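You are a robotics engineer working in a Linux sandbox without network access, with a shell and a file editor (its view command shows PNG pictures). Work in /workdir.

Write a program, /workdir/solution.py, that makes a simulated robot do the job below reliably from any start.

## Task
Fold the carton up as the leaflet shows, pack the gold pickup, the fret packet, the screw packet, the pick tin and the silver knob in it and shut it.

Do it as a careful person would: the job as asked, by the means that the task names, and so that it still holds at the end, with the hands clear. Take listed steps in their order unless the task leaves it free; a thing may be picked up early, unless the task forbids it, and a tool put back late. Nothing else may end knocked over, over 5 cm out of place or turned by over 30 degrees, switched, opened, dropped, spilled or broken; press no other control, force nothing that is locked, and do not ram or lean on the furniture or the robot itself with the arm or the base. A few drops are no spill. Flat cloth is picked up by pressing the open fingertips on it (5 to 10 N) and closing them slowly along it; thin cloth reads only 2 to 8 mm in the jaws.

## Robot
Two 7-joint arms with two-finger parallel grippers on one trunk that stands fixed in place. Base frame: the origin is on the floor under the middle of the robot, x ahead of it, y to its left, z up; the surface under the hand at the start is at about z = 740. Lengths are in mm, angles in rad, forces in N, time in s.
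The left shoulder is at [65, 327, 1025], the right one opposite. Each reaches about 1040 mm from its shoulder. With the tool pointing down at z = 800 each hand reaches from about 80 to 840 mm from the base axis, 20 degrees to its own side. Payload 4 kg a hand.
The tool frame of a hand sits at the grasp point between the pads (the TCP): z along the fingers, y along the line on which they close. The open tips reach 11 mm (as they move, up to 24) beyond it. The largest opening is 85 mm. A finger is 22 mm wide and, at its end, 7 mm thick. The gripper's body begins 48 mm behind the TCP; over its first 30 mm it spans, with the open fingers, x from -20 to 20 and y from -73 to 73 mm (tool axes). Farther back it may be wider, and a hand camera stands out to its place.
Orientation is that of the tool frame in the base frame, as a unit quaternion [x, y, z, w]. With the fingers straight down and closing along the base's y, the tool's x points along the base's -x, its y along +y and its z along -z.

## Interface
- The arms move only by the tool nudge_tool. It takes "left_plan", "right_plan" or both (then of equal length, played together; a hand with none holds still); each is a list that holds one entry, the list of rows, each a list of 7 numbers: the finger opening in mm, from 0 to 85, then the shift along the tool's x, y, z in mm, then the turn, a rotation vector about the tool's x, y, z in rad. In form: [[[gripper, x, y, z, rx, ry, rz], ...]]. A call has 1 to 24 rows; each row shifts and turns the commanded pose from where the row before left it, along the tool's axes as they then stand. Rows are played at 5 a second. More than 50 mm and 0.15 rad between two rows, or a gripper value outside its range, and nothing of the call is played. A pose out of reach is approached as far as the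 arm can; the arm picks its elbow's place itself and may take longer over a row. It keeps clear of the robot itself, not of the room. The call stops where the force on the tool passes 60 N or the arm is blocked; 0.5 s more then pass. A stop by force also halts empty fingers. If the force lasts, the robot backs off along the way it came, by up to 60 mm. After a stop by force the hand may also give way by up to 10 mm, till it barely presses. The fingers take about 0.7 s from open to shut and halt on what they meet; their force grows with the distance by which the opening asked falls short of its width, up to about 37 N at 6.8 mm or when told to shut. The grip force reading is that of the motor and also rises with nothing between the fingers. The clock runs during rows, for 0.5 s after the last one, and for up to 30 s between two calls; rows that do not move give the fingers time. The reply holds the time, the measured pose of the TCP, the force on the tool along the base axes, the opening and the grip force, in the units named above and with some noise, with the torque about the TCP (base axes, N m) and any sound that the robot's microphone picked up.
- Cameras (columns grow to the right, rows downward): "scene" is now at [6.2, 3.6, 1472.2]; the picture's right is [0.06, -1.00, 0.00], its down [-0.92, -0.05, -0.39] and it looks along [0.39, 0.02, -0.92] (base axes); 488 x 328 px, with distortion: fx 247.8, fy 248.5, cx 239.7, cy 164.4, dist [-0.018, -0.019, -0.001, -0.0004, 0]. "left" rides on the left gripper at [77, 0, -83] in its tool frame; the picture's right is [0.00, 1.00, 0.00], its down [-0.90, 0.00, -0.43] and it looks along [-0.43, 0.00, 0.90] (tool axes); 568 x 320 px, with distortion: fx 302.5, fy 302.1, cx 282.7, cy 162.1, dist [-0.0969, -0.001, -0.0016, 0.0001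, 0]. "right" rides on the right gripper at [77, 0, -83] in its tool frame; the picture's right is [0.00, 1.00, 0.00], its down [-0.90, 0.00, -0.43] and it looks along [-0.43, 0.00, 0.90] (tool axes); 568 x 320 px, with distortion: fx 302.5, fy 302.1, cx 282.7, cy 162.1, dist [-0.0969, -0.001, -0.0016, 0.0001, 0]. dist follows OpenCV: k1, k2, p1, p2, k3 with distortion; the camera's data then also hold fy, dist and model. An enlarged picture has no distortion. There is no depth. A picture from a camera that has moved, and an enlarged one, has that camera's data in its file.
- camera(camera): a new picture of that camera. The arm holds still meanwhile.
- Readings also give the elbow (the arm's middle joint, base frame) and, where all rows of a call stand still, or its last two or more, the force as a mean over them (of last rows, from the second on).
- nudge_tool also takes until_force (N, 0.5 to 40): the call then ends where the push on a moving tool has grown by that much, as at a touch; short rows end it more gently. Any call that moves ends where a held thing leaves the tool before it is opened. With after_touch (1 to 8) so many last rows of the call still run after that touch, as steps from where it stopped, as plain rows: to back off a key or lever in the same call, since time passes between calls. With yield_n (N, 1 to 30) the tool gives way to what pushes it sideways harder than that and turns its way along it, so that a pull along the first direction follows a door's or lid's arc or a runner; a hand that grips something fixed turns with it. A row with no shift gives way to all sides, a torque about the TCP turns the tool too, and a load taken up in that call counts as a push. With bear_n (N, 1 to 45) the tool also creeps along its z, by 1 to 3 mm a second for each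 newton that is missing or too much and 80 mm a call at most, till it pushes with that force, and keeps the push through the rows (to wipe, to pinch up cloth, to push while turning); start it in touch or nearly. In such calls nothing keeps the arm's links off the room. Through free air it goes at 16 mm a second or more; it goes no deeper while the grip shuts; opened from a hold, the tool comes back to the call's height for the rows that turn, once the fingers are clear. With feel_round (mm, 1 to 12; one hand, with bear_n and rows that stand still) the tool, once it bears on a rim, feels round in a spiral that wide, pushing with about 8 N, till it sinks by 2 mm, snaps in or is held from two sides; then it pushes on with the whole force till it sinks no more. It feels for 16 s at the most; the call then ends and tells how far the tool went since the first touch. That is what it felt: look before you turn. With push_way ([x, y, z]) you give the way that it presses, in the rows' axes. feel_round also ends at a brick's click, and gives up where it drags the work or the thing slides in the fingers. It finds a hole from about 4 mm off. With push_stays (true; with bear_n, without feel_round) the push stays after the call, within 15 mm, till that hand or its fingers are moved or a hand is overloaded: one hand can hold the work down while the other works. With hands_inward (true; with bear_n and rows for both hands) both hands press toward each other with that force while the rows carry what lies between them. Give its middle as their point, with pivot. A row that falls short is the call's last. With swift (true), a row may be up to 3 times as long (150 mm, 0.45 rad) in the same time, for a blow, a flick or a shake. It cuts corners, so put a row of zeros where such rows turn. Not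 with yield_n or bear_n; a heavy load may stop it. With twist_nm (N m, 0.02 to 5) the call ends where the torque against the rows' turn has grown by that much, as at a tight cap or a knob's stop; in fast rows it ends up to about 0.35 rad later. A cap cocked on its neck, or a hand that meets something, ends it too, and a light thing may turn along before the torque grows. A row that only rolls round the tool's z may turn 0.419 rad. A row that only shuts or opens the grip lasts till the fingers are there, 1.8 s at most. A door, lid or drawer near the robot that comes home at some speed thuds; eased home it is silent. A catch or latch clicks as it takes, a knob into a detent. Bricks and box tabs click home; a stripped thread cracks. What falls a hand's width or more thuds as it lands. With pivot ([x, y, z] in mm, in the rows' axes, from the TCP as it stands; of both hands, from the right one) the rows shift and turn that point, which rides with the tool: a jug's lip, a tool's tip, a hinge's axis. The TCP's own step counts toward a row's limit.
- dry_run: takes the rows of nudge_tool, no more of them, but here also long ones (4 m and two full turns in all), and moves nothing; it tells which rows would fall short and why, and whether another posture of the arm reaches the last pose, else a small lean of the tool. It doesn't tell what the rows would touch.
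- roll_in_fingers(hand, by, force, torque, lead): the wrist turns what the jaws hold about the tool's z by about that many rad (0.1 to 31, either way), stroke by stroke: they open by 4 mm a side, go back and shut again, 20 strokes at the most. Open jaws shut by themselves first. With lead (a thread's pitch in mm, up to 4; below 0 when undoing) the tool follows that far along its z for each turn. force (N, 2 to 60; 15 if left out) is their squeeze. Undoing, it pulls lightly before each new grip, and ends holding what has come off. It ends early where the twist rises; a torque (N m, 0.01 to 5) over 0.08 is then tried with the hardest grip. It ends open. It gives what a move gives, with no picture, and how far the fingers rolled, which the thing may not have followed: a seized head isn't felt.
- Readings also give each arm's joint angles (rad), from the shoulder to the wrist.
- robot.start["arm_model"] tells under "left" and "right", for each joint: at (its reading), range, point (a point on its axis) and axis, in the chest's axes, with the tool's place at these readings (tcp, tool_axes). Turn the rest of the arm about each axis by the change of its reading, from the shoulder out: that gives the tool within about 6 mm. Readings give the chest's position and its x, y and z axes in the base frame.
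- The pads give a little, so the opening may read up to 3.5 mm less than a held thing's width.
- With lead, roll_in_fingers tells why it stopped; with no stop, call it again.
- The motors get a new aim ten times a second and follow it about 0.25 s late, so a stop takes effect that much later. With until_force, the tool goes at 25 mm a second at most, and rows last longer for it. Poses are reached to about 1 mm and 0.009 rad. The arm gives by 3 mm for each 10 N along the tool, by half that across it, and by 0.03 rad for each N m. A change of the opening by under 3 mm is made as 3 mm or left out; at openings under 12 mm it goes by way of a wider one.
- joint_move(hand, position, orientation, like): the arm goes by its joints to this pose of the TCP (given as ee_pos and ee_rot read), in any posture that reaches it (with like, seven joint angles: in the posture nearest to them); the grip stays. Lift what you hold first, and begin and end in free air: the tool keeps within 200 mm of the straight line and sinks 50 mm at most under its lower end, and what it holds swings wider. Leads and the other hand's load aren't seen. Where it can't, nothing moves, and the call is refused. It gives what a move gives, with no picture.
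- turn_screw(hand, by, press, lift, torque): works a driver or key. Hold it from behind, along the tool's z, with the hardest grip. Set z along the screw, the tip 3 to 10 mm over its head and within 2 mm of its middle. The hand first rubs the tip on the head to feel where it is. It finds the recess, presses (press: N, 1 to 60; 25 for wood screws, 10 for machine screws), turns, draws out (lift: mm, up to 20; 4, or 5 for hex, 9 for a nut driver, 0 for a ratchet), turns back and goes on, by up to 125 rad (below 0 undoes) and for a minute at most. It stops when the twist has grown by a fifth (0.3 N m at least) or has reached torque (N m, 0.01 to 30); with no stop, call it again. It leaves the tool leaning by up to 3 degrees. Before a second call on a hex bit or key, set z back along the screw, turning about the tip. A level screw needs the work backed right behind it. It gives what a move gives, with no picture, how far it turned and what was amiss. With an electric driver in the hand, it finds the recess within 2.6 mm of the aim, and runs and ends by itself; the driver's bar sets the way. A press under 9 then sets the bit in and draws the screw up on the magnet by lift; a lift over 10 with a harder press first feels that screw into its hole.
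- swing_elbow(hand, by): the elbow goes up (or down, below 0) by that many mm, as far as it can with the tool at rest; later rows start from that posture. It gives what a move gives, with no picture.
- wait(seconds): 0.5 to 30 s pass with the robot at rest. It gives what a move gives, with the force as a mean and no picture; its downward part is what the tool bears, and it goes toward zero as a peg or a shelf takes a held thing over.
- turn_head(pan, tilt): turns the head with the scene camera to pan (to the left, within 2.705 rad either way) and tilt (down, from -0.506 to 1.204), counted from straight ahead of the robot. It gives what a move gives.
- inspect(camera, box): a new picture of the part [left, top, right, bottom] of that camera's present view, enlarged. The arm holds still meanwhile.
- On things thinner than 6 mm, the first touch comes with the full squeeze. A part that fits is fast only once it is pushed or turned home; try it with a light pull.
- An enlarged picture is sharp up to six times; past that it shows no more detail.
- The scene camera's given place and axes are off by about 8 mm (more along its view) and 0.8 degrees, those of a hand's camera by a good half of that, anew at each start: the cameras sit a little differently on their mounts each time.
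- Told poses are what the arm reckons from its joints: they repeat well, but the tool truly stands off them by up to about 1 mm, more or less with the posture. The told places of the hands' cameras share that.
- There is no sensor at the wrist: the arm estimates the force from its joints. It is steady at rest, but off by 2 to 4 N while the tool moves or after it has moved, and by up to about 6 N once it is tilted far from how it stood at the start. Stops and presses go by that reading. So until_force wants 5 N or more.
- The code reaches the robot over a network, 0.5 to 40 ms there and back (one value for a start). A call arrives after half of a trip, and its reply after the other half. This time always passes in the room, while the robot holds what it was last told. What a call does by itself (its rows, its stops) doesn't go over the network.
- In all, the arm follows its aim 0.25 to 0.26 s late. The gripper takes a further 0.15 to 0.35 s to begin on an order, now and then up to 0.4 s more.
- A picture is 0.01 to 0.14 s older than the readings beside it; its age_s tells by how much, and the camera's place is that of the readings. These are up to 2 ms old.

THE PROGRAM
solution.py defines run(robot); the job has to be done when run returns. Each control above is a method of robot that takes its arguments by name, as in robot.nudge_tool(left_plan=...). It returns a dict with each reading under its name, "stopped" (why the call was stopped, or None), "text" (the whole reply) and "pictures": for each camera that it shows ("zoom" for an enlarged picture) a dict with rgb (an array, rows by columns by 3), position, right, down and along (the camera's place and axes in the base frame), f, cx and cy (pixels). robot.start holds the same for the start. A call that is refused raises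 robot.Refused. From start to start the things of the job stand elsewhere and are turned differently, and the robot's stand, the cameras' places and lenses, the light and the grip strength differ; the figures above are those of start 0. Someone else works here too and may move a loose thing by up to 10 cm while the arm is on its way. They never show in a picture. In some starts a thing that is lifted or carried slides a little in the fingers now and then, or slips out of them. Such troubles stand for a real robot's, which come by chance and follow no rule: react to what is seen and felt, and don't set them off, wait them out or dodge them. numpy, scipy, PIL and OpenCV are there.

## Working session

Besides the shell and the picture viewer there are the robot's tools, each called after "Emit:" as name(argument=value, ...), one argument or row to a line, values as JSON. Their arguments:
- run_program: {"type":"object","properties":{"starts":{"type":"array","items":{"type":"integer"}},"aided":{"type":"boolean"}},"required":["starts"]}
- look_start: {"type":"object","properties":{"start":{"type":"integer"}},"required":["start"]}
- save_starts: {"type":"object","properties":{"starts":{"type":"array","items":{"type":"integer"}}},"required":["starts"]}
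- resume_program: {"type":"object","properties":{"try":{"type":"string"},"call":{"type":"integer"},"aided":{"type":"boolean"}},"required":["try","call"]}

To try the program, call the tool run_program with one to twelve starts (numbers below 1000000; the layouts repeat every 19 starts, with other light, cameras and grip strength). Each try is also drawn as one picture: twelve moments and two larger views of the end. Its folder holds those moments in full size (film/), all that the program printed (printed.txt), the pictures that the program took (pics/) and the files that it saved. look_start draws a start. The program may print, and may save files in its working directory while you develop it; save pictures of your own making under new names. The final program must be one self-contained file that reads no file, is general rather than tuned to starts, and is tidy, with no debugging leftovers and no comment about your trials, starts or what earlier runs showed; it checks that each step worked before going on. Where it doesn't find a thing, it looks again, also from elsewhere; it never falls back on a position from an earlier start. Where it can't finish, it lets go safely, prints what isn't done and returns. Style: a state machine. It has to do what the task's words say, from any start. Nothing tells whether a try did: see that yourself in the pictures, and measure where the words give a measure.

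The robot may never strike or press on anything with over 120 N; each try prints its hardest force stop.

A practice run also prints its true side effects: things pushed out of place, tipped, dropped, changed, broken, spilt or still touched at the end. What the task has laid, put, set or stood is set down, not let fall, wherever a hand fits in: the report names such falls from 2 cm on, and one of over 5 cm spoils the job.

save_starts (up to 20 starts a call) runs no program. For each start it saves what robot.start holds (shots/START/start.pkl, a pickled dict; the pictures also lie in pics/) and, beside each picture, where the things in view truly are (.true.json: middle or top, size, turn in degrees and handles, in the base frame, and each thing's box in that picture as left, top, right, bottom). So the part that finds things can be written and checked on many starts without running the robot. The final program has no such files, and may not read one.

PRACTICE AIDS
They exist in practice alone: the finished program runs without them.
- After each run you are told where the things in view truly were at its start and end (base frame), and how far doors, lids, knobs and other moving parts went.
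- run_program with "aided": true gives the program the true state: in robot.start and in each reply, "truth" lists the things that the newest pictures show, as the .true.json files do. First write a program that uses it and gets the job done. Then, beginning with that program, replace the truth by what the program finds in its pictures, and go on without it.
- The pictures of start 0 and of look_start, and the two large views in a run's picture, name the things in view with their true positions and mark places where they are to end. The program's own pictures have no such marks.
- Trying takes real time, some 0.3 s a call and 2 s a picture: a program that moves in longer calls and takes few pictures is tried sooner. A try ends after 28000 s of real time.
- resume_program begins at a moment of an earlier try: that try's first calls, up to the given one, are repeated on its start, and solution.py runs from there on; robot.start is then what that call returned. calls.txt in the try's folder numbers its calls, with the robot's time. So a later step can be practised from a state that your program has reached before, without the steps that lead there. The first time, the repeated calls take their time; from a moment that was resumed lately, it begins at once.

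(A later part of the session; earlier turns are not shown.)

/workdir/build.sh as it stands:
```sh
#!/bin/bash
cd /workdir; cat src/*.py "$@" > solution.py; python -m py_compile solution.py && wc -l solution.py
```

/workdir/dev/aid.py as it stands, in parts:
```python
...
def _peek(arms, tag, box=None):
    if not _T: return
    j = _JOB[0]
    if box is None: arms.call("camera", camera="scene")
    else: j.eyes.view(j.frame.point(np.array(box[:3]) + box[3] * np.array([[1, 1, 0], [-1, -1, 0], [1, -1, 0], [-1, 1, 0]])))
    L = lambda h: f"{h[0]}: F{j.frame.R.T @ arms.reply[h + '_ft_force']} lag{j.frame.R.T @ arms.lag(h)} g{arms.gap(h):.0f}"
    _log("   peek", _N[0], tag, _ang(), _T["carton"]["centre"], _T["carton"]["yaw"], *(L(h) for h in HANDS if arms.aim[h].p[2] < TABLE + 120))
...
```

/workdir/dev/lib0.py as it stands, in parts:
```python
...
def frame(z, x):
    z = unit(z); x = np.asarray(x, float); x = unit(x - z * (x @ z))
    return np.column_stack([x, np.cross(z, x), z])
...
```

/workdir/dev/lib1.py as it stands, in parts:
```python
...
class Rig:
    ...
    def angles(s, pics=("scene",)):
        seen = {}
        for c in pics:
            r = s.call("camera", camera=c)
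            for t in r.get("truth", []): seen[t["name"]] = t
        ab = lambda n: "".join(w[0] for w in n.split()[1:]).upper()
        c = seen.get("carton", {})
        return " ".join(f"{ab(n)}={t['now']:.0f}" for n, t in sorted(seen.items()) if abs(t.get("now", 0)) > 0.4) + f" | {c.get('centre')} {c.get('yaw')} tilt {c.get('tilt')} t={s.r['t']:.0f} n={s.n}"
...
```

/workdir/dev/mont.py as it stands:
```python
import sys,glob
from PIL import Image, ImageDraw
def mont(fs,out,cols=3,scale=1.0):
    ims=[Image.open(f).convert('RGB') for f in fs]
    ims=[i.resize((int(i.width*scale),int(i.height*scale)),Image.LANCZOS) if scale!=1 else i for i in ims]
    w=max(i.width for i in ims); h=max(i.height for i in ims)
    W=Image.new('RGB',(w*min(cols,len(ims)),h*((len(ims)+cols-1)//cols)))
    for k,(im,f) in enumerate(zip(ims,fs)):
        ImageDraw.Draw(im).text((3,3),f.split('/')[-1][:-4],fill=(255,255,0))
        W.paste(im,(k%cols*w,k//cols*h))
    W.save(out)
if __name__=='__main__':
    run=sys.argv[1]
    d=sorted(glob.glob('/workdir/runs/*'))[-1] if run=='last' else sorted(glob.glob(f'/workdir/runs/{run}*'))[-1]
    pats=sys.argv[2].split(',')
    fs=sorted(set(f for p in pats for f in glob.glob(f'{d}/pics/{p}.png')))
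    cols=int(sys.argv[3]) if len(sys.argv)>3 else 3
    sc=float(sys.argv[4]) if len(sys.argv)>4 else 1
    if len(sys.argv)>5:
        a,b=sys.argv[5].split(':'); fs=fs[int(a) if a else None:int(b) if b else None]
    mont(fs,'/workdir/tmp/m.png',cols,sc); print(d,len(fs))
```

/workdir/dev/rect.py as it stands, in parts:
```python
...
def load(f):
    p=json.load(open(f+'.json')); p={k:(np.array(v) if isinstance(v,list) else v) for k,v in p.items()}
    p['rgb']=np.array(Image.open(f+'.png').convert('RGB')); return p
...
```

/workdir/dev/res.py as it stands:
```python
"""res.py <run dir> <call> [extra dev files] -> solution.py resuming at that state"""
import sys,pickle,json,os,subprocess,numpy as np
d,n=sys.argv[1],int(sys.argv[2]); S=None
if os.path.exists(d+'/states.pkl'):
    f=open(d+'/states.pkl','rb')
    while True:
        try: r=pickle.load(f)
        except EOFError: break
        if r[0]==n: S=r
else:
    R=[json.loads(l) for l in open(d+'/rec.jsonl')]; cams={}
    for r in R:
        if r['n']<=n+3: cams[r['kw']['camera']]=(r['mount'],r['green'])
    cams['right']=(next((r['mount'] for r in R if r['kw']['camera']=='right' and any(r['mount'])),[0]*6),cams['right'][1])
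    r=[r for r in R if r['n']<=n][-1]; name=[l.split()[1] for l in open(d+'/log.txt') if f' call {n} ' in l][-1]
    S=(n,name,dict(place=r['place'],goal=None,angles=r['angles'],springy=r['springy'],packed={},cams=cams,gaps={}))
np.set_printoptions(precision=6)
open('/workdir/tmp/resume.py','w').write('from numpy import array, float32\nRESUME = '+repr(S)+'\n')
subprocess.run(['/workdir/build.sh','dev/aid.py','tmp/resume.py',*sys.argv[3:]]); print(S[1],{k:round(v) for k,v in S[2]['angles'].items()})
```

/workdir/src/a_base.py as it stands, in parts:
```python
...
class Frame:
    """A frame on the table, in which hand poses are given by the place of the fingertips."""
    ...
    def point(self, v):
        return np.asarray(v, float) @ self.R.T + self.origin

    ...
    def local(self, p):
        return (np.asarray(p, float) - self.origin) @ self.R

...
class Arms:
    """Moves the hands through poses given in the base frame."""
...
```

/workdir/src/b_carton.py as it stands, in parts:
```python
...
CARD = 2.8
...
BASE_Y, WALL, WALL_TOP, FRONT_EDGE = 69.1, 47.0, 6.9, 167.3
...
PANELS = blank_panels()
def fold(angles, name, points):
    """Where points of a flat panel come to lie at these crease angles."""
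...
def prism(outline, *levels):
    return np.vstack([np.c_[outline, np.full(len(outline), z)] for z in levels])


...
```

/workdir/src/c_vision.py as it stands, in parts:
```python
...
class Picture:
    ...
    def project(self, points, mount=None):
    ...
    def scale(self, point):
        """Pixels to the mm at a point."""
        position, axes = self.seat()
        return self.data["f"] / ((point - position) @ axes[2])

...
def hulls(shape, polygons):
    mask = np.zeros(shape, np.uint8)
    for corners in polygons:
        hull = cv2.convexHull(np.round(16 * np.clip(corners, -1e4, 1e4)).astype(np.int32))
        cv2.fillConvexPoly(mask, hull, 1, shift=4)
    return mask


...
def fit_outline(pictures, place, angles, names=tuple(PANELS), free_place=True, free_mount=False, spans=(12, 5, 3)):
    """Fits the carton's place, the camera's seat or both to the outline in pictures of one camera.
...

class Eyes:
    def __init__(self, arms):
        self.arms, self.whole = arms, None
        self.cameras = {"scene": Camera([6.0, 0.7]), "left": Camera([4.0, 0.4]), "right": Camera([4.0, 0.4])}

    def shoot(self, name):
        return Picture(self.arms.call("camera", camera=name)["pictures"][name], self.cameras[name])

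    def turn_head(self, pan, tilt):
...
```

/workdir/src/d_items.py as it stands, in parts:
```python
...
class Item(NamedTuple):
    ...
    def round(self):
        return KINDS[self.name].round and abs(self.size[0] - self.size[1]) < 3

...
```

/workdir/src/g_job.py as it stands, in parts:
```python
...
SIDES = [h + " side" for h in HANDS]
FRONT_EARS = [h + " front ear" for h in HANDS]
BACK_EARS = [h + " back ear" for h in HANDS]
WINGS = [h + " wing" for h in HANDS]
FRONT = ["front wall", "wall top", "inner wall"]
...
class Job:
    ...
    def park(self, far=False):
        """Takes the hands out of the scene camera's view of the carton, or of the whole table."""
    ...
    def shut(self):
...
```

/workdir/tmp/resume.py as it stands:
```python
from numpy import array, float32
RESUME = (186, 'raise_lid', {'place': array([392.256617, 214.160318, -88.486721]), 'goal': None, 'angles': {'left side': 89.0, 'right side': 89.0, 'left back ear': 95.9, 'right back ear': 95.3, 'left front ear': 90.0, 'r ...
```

View /workdir/tmp/m.png

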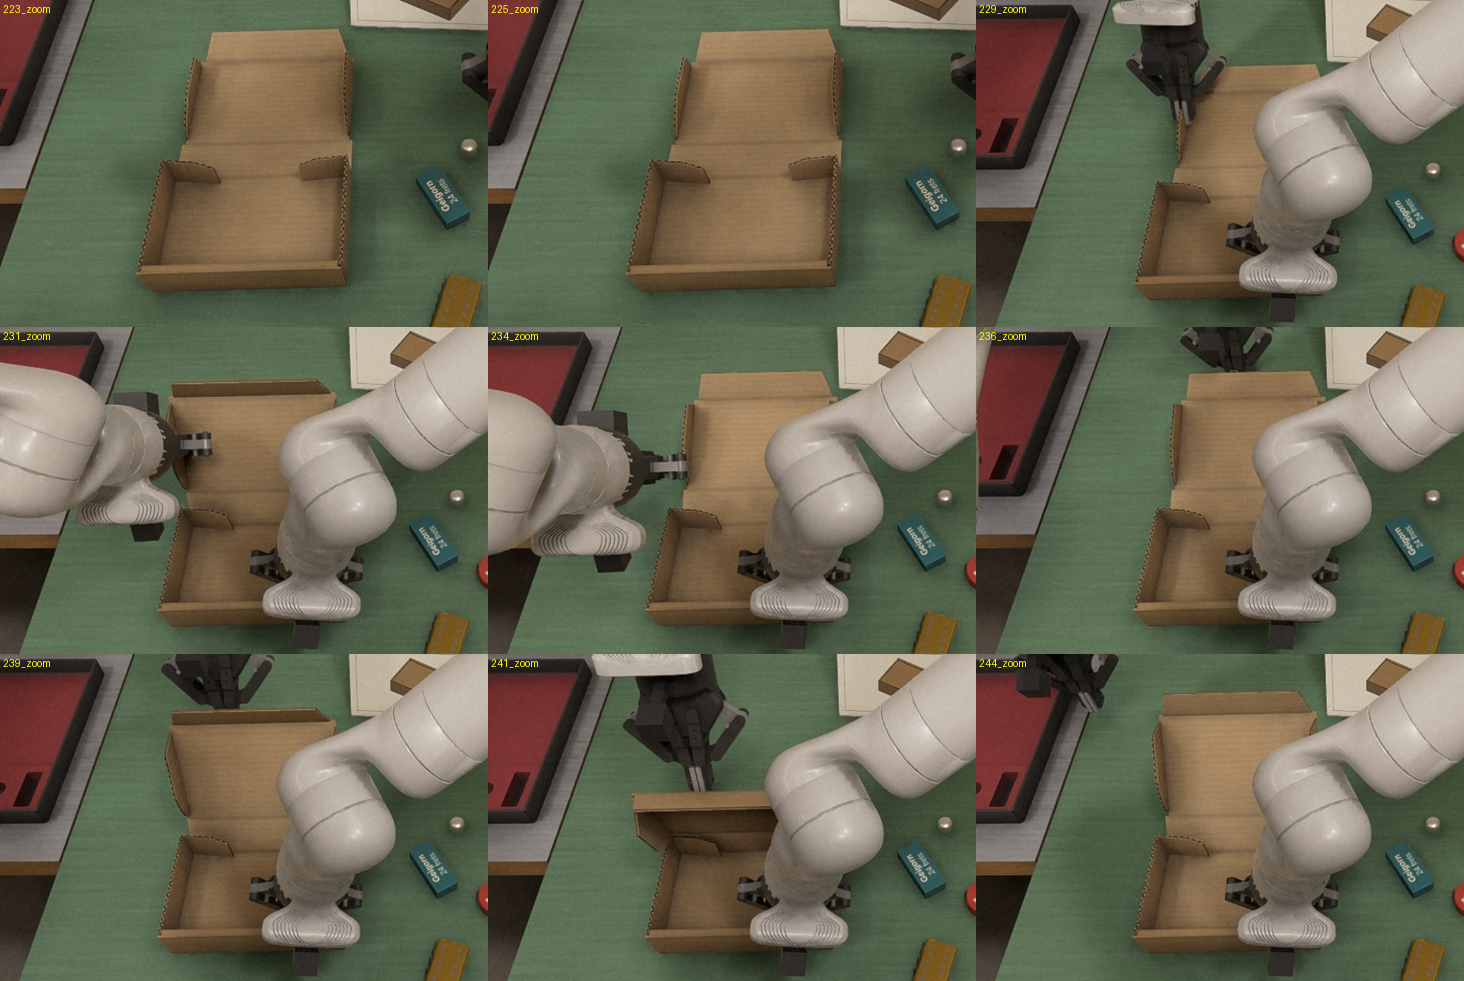

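```bash
cd /workdir; cat >> dev/aid.py <<'E'
def _peek_all(box=None):
    go = Arms.go; k = [0]
    def g2(self, *a, **kw):
        r = go(self, *a, **kw); k[0] += 1; _peek(self, f"go{k[0]}", box); return r
    Arms.go = g2
E
cat > dev/x6.py <<'E'
def _main(j, state):
    j.angles.update({"back wall": 45, "lid": 0})
    j.park()
    _peek_all((0, 20, 50, 200))
    j.shut()
    j.park()
E
python dev/res.py runs/045_start5 356 dev/x6.py
```

```text
1702 solution.py
pack {'left side': 89, 'right side': 89, 'left back ear': 96, 'right back ear': 95, 'left front ear': 90, 'right front ear': 90, 'front wall': 90, 'wall top': 80, 'inner wall': 100, 'left wing': 96, 'right wing': 91, 'flap': 55, 'back wall': 49, 'lid': 10}
```

Emit:
resume_program(
  try="045_start5",
  call=356,
  aided=true,
)

```text
start 5: the program ran to its end; ended at 736 s after 32 calls; force stops 0; side effects: none; picture: runs/051_start5/film.png
truly, at the start (base frame, mm): carton middle [376.0, 245.0, 741.0], turned -118.0 degrees; gold pickup middle [333.0, 66.0, 751.0], turned -108.0 degrees; carton inside top [378.0, 244.0, 743.0], turned -118.0 degrees; fret packet middle [429.0, 9.0, 749.0], turned 30.0 degrees; screw packet middle [511.0, -142.0, 750.0], turned -62.0 degrees; pick tin middle [386.0, -67.0, 748.0], turned 120.0 degrees; silver knob middle [494.0, -22.0, 750.0], turned 71.0 degrees; carton left back ear middle [516.0, 313.0, 741.0], turned to 0.0 degrees (shut 90.0, open 0.0); carton left lid wing middle [592.0, 261.0, 741.0], turned to 0.0 degrees (shut 90.0, open 0.0); carton left side middle [435.0, 356.0, 741.0], turned to 0.0 degrees (shut 90.0, open 0.0); carton back wall middle [459.0, 202.0, 741.0], turned to -0.0 degrees (shut 90.0, open 0.0);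 carton lid middle [536.0, 161.0, 741.0], turned to -0.0 degrees (shut 90.0, open 0.0); carton lid flap middle [610.0, 123.0, 741.0], turned to 0.0 degrees (shut 90.0, open 0.0); carton left front ear middle [350.0, 400.0, 741.0], turned to -0.0 degrees (shut 90.0, open 0.0); thumbwheel post middle [440.0, -294.0, 760.0], turned -90.0 degrees; amber volume knob middle [370.0, -275.0, 748.0], turned -90.0 degrees
truly, at the end (base frame, mm): carton middle [391.0, 216.0, 741.0], turned -89.0 degrees; carton inside top [393.0, 216.0, 743.0], turned -89.0 degrees; carton left side middle [389.0, 318.0, 765.0], turned to 89.8 degrees (shut 90.0, open 0.0); carton left lid wing middle [394.0, 312.0, 769.0], turned to 94.5 degrees (shut 90.0, open 0.0); carton left back ear middle [454.0, 293.0, 765.0], turned to 93.7 degrees (shut 90.0, open 0.0); carton right side middle [394.0, 114.0, 765.0], turned to 89.6 degrees (shut 90.0, open 0.0); carton right lid wing middle [398.0, 121.0, 769.0], turned to 95.7 degrees (shut 90.0, open 0.0); carton lid middle [398.0, 216.0, 786.0], turned to 94.0 degrees (shut 90.0, open 0.0); amber volume knob middle [370.0, -275.0, 748.0], turned -90.0 degrees; carton right back ear middle [457.0, 142.0, 765.0], turned to 93.6 degrees (shut 90.0, open 0.0); carton right front ear middle [327.0, 142.0, 765.0], turned to 89.6 degrees (shut 90.0, open 0.0); carton wall top middle [325.0, 215.0, 789.0], turned to 84.1 degrees (shut 90.0, open 0.0); thumbwheel post middle [440.0, -294.0, 760.0], turned -90.0 degrees; carton back wall middle [461.0, 218.0, 765.0], turned to 87.9 degrees (shut 90.0, open 0.0); carton lid flap middle [333.0, 215.0, 765.0], turned to 85.8 degrees (shut 90.0, open 0.0); carton inner wall middle [329.0, 215.0, 766.0],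 turned to 95.0 degrees (shut 90.0, open 0.0)
truly, parts that move: carton left back ear turns from 90 (shut) to 0 (open) degrees: 0 at the start, 0 to 95.9 on the way, 93.7 at the end; carton left lid wing turns from 90 (shut) to 0 (open) degrees: 0 at the start, 0 to 95.8 on the way, 94.5 at the end; carton left side turns from 90 (shut) to 0 (open) degrees: 0 at the start, 0 to 89.8 on the way, 89.8 at the end; carton back wall turns from 90 (shut) to 0 (open) degrees: -0 at the start, -0 to 90.7 on the way, 87.9 at the end; carton lid turns from 90 (shut) to 0 (open) degrees: -0 at the start, -1.4 to 94 on the way, 94 at the end; carton lid flap turns from 90 (shut) to 0 (open) degrees: 0 at the start, 0 to 107.6 on the way, 85.8 at the end; carton left front ear turns from 90 (shut) to 0 (open) degrees: -0 at the start, -0 to -0 on the way, -0 at the end; carton right side turns from 90 (shut) to 0 (open) degrees: 89.7 at the start, 89.6 to 89.7 on the way, 89.6 at the end
84s LBE=94 LW=94 LS=90 L=94 RBE=94 RW=96 RS=90 WT=84 {}
```

```bash
cd /workdir; ./lg | sed -E 's/(LFE|RFE|LS|RS|IW|WT|FW)=[0-9]* //g' ; python dev/mont.py last '*zoom' 4 0.85 1:17
```

```text
== shut call 358 t=703
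   fit [392.4 215.2 -88.7] share 0.99 err [-0.6 -0.8  0.3] tilt 0 | LBE=96 LW=94 RBE=95 RW=96 WT=84
      back wall: seen None true None
      lid: seen None true None
   peek 361 go1 LW=94 F=49 RW=96 [393.0, 216.0, 741.0] -89.0 l: F[-0.9 -0.3 -0.5] lag[-0.1  0.1  1.3] g0 r: F[-0.2 -0.4  0.7] lag[ 0.3  0.2 -0.2] g0
   peek 363 go2 BW=91 LW=94 L=41 F=46 RW=96 [392.0, 216.0, 741.0] -89.0 r: F[-0.  -2.1  0.5] lag[ 0.1 -0.5 -0.2] g0
   peek 365 go3 BW=91 LBE=96 LW=94 L=41 F=46 RW=96 [392.0, 216.0, 741.0] -89.0
   peek 367 go4 BW=91 LW=94 L=58 F=46 RW=96 [392.0, 216.0, 741.0] -89.0
   peek 369 go5 BW=90 LW=94 L=59 F=64 RW=96 [392.0, 216.0, 741.0] -89.0
   peek 371 go6 BW=90 LBE=96 L=60 F=62 RBE=95 RW=96 [392.0, 216.0, 741.0] -89.0 l: F[-1.7  0.4 -0.8] lag[-0.2  0.9  0.6] g70
   peek 373 go7 BW=86 LBE=96 L=64 F=104 RBE=95 RW=96 [392.0, 216.0, 741.0] -89.0 l: F[-0.8  4.1 -2.7] lag[0.  2.6 0.1] g71 r: F[ 2.1 -3.5  3.4] lag[-0.3 -1.7  0.4] g0
   peek 375 go8 BW=88 LBE=96 L=76 F=108 RBE=95 RW=96 [392.0, 216.0, 742.0] -89.0 l: F[-0.9  4.1 -3.2] lag[-0.4  1.8 -0.2] g71 r: F[ 1.4 -3.7  2.5] lag[-0.6 -1.8  0. ] g0
   peek 377 go9 BW=89 LBE=96 L=80 F=108 RBE=95 RW=96 [392.0, 216.0, 741.0] -89.0 l: F[-1.8  3.6  5.3] lag[0.2 2.5 2.9] g70 r: F[ 1.6 -2.7  1.6] lag[-0.  -1.8 -1.8] g0
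   peek 379 go10 BW=87 LBE=96 LW=94 L=83 F=93 RBE=95 RW=96 [392.0, 216.0, 741.0] -89.0 l: F[-1.8 -0.1  3.4] lag[0.3 0.7 1.8] g69
   STOP 380 g2:1693 < shut:1577 < _main:1701 stopped in row 4 (left hand): the held thing left the tool; 
   peek 382 go11 BW=88 LBE=94 LW=94 L=94 F=86 RBE=94 RW=96 [392.0, 216.0, 741.0] -89.0 l: F[-0.9 -0.9  1.4] lag[0.3 0.4 0.6] g69
   peek 384 go12 LW=94 L=94 F=86 RW=96 [391.0, 216.0, 741.0] -89.0
   peek 387 go13 LBE=94 LW=94 L=94 RBE=94 RW=96 [391.0, 216.0, 741.0] -89.0
   peek 388 end LBE=94 LW=94 L=94 RBE=94 RW=96 [391.0, 216.0, 741.0] -89.0
/workdir/runs/051_start5 13
```

View /workdir/tmp/m.png

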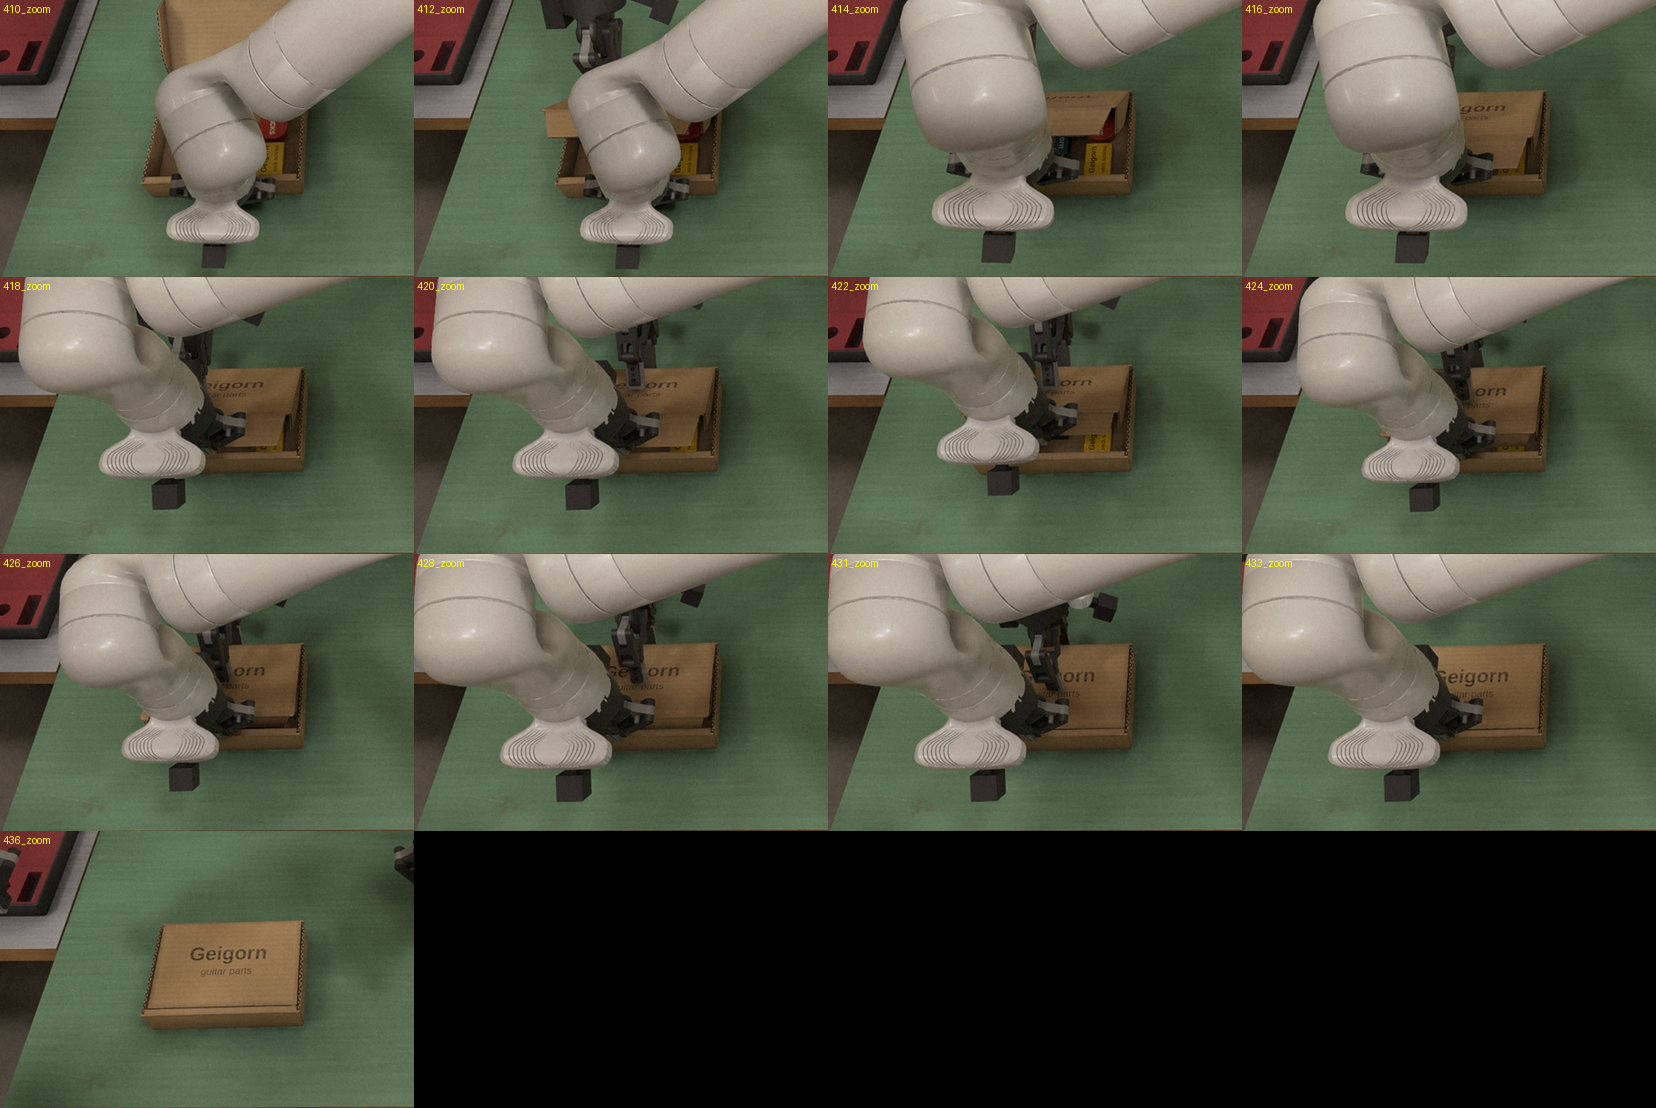

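```bash
cd /workdir; ls tmp | head -80 | tr '\n' ' '; ls runs | head -12 | tr '\n' ' '; ls runs/001*/pics | head -30 | tr '\n' ' '
```

```text
a.png all0.png all1.png b.png cal.pkl m.png m2.png o1 o2 resume.py s0.png 002_start11 003_start11 004_start14 005_start14 006_start14 006_start33 007_start14 008_start14 009_start14 010_start14 011_start14 012_start14 ls: cannot access 'runs/001*/pics': No such file or directory
```

```bash
cd /workdir; ls runs/002_start11/pics/*.png runs/003_start11/pics/*.png | xargs -n1 basename | tr '\n' ' '; python dev/mont.py 002 '*zoom' 3 1 0:3
```

```text
000_left.png 000_right.png 000_scene.png 002_scene.png 000_left.png 000_right.png 000_scene.png 002_zoom.png 003_zoom.png 004_zoom.png 005_zoom.png 006_zoom.png 007_zoom.png 008_zoom.png Traceback (most recent call last):
  File "/workdir/dev/mont.py", line 21, in <module>
    mont(fs,'/workdir/tmp/m.png',cols,sc); print(d,len(fs))
    ~~~~^^^^^^^^^^^^^^^^^^^^^^^^^^^^^^^^^
  File "/workdir/dev/mont.py", line 6, in mont
    w=max(i.width for i in ims); h=max(i.height for i in ims)
ValueError: max() iterable argument is empty
```

View /workdir/tmp/m.png

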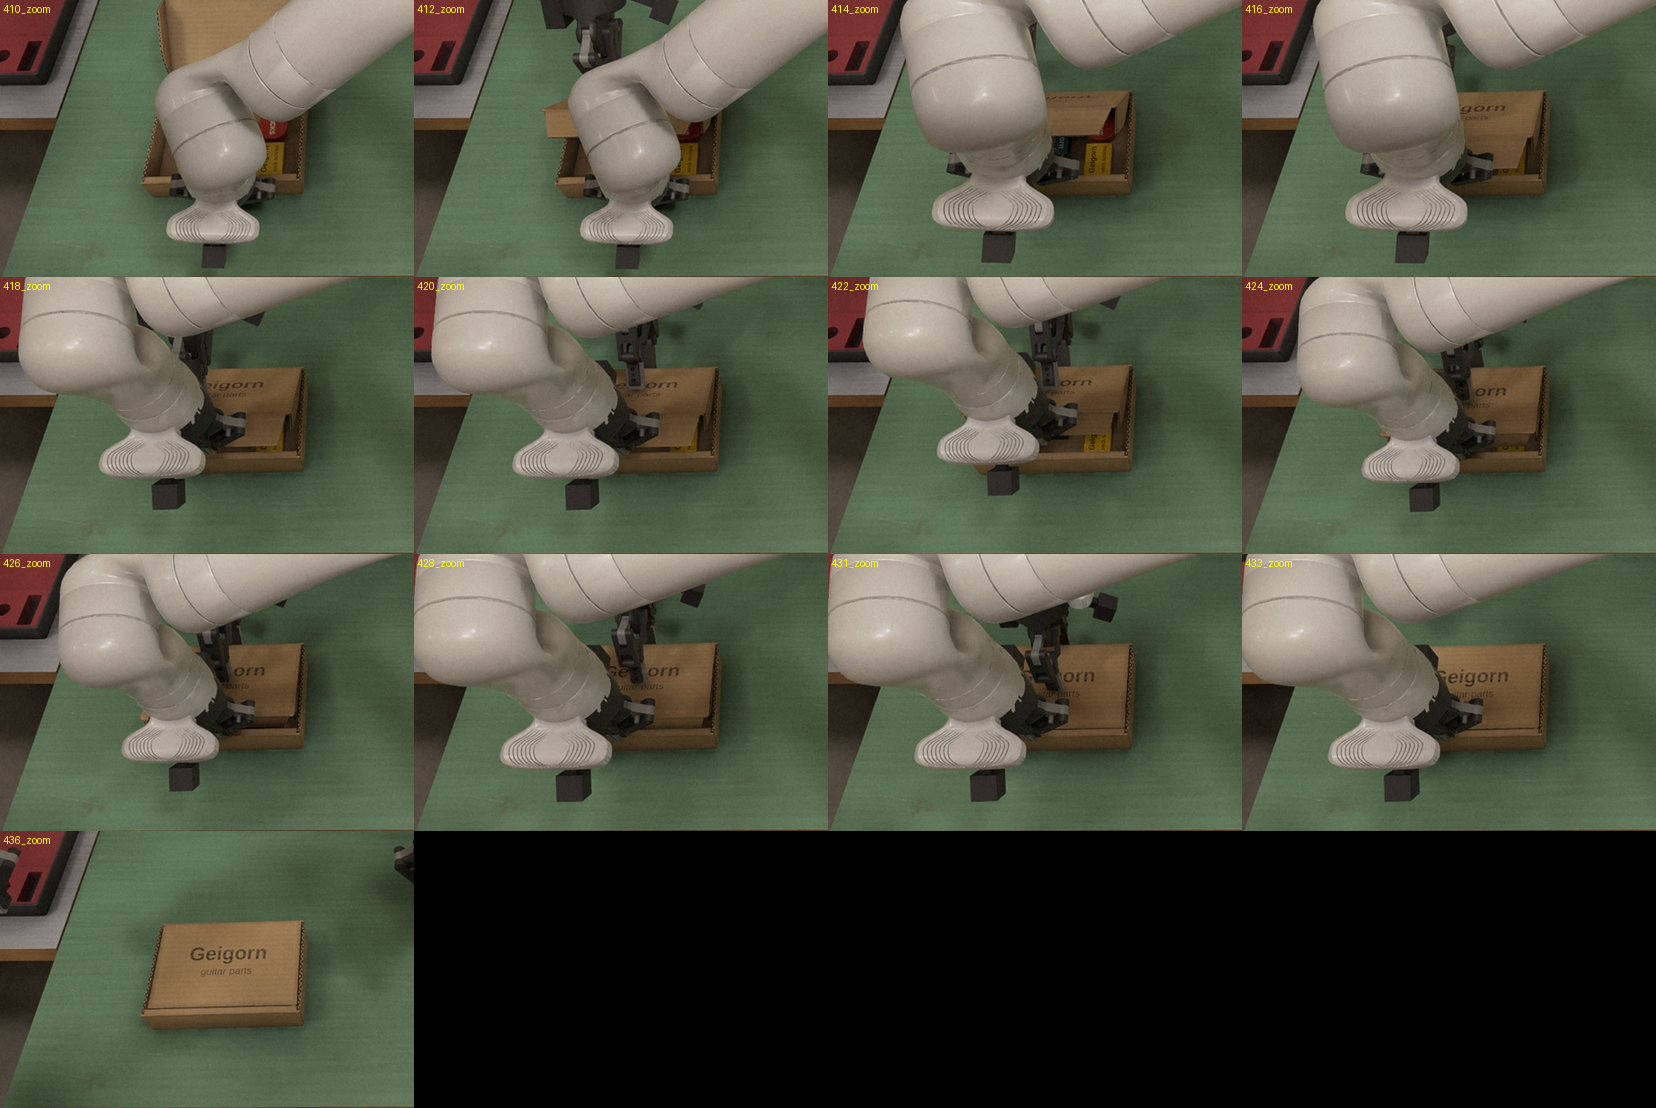

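```bash
cd /workdir; python dev/mont.py 003 '*zoom' 3 1 0:3
```

```text
/workdir/runs/003_start11 3
```

View /workdir/tmp/m.png

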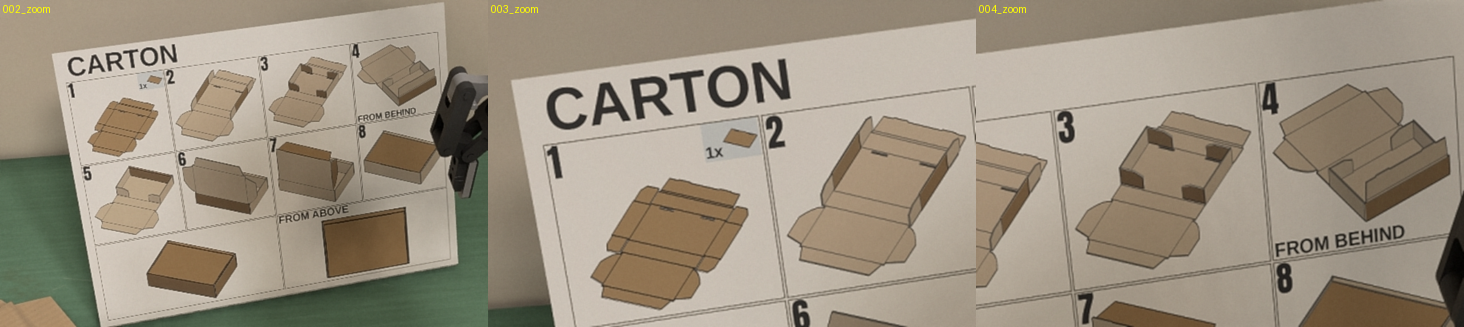

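```bash
cd /workdir; python - <<'E'
p='src/c_vision.py'; s=open(p).read()
a=s.index("class Eyes:")
s=s[:a]+'''def paint(picture, frame, angles, names, canvas):
    """Draws panels into a picture of labels and one of nearness. Panels that lie in one plane share a label."""
    labels, nearest = canvas
    for name in names:
        root = name
        while root != "base" and abs(angles.get(root, 0)) < 8:
            root = PANELS[root].parent
        corners = frame.point(fold(angles, name, prism(PANELS[name].outline, 0, CARD)))
        pixels, nearness = picture.project(corners), picture.scale(corners)
        low, high = (np.clip(p, 0, labels.shape[::-1]).astype(int) for p in (pixels.min(0), pixels.max(0) + 2))
        window = np.s_[low[1]:high[1], low[0]:high[0]]
        if (high <= low).any():
            continue
        rows, columns = np.ogrid[window]
        whole = np.arange(len(corners))
        for part, label in zip([whole, *np.split(whole, 2)], np.array([100, 1, 1]) + list(PANELS).index(root)):
            a, b, c = np.linalg.lstsq(np.c_[pixels[part], np.ones(len(part))], nearness[part], rcond=None)[0]
            near = np.clip(a * columns + b * rows + c, nearness.min(), nearness.max())
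            shown = (hulls(near.shape, [pixels[part] - low]) > 0) & (near > nearest[window])
            labels[window][shown], nearest[window][shown] = label, near[shown]
    return canvas


def best_shape(picture, frame, angles, shapes):
    """Of these settings of some creases, the one whose edges and outline best match the picture."""
    moving = []
    for name, panel in PANELS.items():
        if name in shapes[0] or panel.parent in moving:
            moving.append(name)
    blank = np.zeros(picture.light.shape, np.uint8), np.zeros(picture.light.shape)
    still = paint(picture, frame, angles, [name for name in PANELS if name not in moving], blank)
    slopes = [ndimage.gaussian_gradient_magnitude(image, 0.7) for image in (np.log(picture.light), picture.tone[..., 0])]
    edges = np.minimum(np.maximum(*slopes) / EDGE_G, 1) - EDGE_0
    card = EDGE_W * (picture.card * 1.0 - picture.table)

    def score(shape):
        labels = paint(picture, frame, {**angles, **shape}, moving, [layer.copy() for layer in still])[0]
        lines = cv2.morphologyEx(labels, cv2.MORPH_GRADIENT, np.ones((2, 2), np.uint8))
        return edges[lines > 0].sum() + card[labels > 0].sum()

    return max(shapes, key=score)


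EDGE_G, EDGE_0, EDGE_W = 0.08, 0.4, 0.15


'''+s[a:]
open(p,'w').write(s)
E
cat > dev/ds.py <<'E'
"""dataset helpers"""
import json,glob,sys,numpy as np
sys.path.insert(0,'/workdir/dev'); from rect import load
src=''.join(open(f).read() for f in sorted(glob.glob('/workdir/src/*.py')))
S={}; exec(compile(src,'src','exec'),S)
def nm(n): return n.replace("carton ", "").replace("lid wing", "wing").replace("lid flap", "flap")
def records(run):
    R=[json.loads(l) for l in open(run+'/rec.jsonl')]
    fs=[f[:-4] for f in sorted(glob.glob(run+'/pics/*.png'),key=lambda f:int(f.split('/')[-1].split('_')[0])) if not f.split('/')[-1].startswith('000')]
    fs=fs[len(fs)-len(R):]
    for r,f in zip(R,fs): r['file']=f
    return R
def picture(r,data=None):
    c=S['Camera']([1,1]); c.mount=np.array(r['mount']); c.green=None if r['green'] is None else np.array(r['green'],np.float32)
    return S['Picture'](data or load(r['file']),c)
E
cat > dev/t7.py <<'E'
from ds import *
import pickle,time
globals().update(S)
D=[]
for run in sys.argv[1:]:
    R=records(run); states=[int(l.split()[3]) for l in open(run+'/log.txt') if l.startswith('==')]
    done=set()
    for i,r in enumerate(R):
        if r['call']!='inspect' or r['state'][0] not in('fold_sides','fold_ears','raise_front','lock_front','crease_lid','raise_lid','shut') or not r['springy']: continue
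        st=max(n for n in states if n<r['n'])
        if st in done: continue
        done.add(st)
        T={nm(t['name']):t for t in r['truth']}; c=T['carton']; F=Frame(*c['centre'][:2],c['yaw'])
        true={n:t['now'] for n,t in T.items() if 'now' in t}
        for child,parent,s in (("wall top","front wall",-1),("lid","back wall",1)):
            if parent not in true and child in T:
                _,y,z=F.local(T[child]['pivot']); true[parent]=np.degrees(np.arctan2(z-1.4,s*y-BASE_Y))
        p=picture(r); steady=[]
        for name,panel in PANELS.items():
            if name not in r['springy'] and (not panel.parent or panel.parent in steady): steady.append(name)
        place,share=fit_outline([p],np.array(r['place']),r['angles'],steady)
        D.append(dict(r,true=true,place=place))
pickle.dump(D,open('/workdir/tmp/creases.pkl','wb')); print(len(D))
E
cat > dev/t8.py <<'E'
from ds import *
import pickle,time,collections
globals().update(S)
D=pickle.load(open('/workdir/tmp/creases.pkl','rb'))
if len(sys.argv)>3: S['EDGE_G'],S['EDGE_0'],S['EDGE_W']=map(float,sys.argv[1:4])
E=collections.defaultdict(list); t0=time.time()
for r in D:
    p=picture(r); F=Frame(*r['place']); A=dict(r['angles']); st=r['state'][0]
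    names={'fold_sides':SIDES,'fold_ears':SIDES+FRONT_EARS+BACK_EARS,'crease_lid':BACK_EARS+WINGS+['flap']}.get(st,[])
    for n in names:
        if n in r['springy']:
            A.update(best_shape(p,F,A,[{n:a} for a in range(0,121,2)]))
            if n in r['true']: E[n].append((A[n]-r['true'][n],r['true'][n],r['file']))
    if st in('raise_front','lock_front') and 'front wall' in r['springy']:
        sh=[dict(zip(FRONT,(w,*rest))) for w in range(0,91,5) for rest in ((0,0),(27,6),(45,40),(33,70),(85,95))]
        A.update(best_shape(p,F,A,sh))
        print(r['file'][-22:],[A[n] for n in FRONT],[round(r['true'].get(n,-1)) for n in FRONT],end=' | ')
print()
for n,e in E.items():
    x=np.array([a[0] for a in e]); print(n,len(x),f"med {np.median(x):.1f} sd {x.std():.1f}",[(round(a[0]),round(a[1]),a[2][9:-5]) for a in e if abs(a[0])>5][:4])
print(time.time()-t0)
E
python dev/t7.py runs/038_* runs/045_* && python dev/t8.py
```

```text
133
_start14/pics/114_zoom [0, 0, 0] [0, -1, -1] | _start14/pics/124_zoom [50, 27, 6] [51, 28, 4] | _start14/pics/139_zoom [50, 33, 70] [51, 52, 46] | _start14/pics/154_zoom [45, 33, 70] [39, 54, 46] | _start14/pics/168_zoom [55, 33, 70] [52, 52, 61] | _start14/pics/183_zoom [55, 33, 70] [51, 52, 61] | 8_start9/pics/117_zoom [35, 85, 95] [-1, -1, 6] | 8_start9/pics/134_zoom [55, 33, 70] [-1, -1, 41] | 8_start9/pics/148_zoom [55, 33, 70] [47, 56, 41] | 8_start9/pics/162_zoom [60, 85, 95] [-1, -1, 50] | 5_start0/pics/125_zoom [5, 0, 0] [0, 4, -1] | 5_start0/pics/136_zoom [50, 27, 6] [51, 27, 4] | 5_start0/pics/137_zoom [50, 27, 6] [51, 27, 4] | 5_start0/pics/148_zoom [90, 85, 95] [90, 72, 107] | _start13/pics/224_zoom [5, 0, 0] [0, -1, -1] | _start13/pics/234_zoom [50, 27, 6] [51, 30, 2] | _start13/pics/235_zoom [50, 27, 6] [51, 30, 2] | _start13/pics/247_zoom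 [90, 85, 95] [90, 76, 102] | _start14/pics/123_zoom [55, 27, 6] [52, 30, 6] | _start14/pics/124_zoom [45, 85, 95] [52, 30, 6] | _start14/pics/137_zoom [90, 85, 95] [90, 78, 101] | 5_start4/pics/282_zoom [0, 0, 0] [0, 3, -1] | 5_start4/pics/292_zoom [50, 27, 6] [51, 25, 5] | 5_start4/pics/293_zoom [50, 27, 6] [51, 25, 5] | 5_start4/pics/304_zoom [50, 33, 70] [51, 30, 65] | 5_start4/pics/317_zoom [50, 33, 70] [52, 30, 72] | 5_start4/pics/327_zoom [50, 33, 70] [51, 31, 72] | 5_start4/pics/337_zoom [50, 33, 70] [51, 31, 72] | 5_start4/pics/346_zoom [50, 33, 70] [52, 31, 72] | 5_start5/pics/158_zoom [35, 27, 6] [-1, -1, 4] | 5_start5/pics/159_zoom [35, 27, 6] [-1, -1, 4] | 5_start5/pics/172_zoom [90, 85, 95] [89, 77, 102] | 5_start9/pics/114_zoom [45, 85, 95] [-1, -1, 9] | 5_start9/pics/115_zoom [45, 85, 95] [-1, -1, 9] | 5_start9/pics/128_zoom [50, 33, 70] [51, 30, 68] | 5_start9/pics/142_zoom [50, 33, 70] [51, 22, 76] | 5_start9/pics/153_zoom [50, 33, 70] [52, 26, 76] | 5_start9/pics/164_zoom [50, 33, 70] [52, 28, 76] | 5_start9/pics/174_zoom [50, 33, 70] [51, 29, 76] | 
left side 56 med -1.0 sd 1.6 [(-10, 80, 'start4/pics/260')]
right side 48 med -0.7 sd 3.8 [(-14, 86, 'start0/pics/084'), (-14, 86, 'start0/pics/085'), (-14, 86, 'start0/pics/093'), (9, 77, 'start4/pics/260')]
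left back ear 48 med -1.5 sd 1.2 [(-6, 96, 'start5/pics/135')]
right back ear 50 med -1.3 sd 1.1 []
left front ear 16 med 1.1 sd 0.8 []
right front ear 6 med 1.1 sd 0.7 []
left wing 10 med 2.0 sd 0.7 []
111.68378686904907
```

```bash
cd /workdir; cat > dev/t9.py <<'E'
from ds import *
import pickle
globals().update(S)
D=pickle.load(open('/workdir/tmp/creases.pkl','rb')); out=[]
for key in sys.argv[1:]:
    r=[r for r in D if key in r['file']][0]; p=picture(r); F=Frame(*r['place']); A={**r['angles'],**r['true']}
    if 'front wall' in r['springy'] and 'front wall' not in r['true']: A.update({'front wall':50,'wall top':27})
    L=paint(p,F,A,list(PANELS),(np.zeros(p.light.shape,np.uint8),np.zeros(p.light.shape)))[0]
    lines=cv2.morphologyEx(L,cv2.MORPH_GRADIENT,np.ones((2,2),np.uint8))>0
    sl=np.maximum(*[ndimage.gaussian_gradient_magnitude(i,0.7) for i in (np.log(p.light),p.tone[...,0])])
    e=np.dstack([np.minimum(sl/EDGE_G,1)*255]*3).astype(np.uint8); e[lines,2]=255; e[lines,0]//=2
    ys,xs=np.nonzero(L); w=np.s_[max(0,ys.min()+60):ys.max()+12,max(0,xs.min()-20):xs.max()+20]
    out.append(cv2.resize(np.vstack([p.data['rgb'][w],e[w]]),(520,960),interpolation=cv2.INTER_CUBIC))
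cv2.imwrite('/workdir/tmp/m.png',np.hstack(out)[...,::-1])
E
python dev/t9.py 5_start9/pics/114 5_start5/pics/158 start0/pics/084
```

```text
(no output)
```

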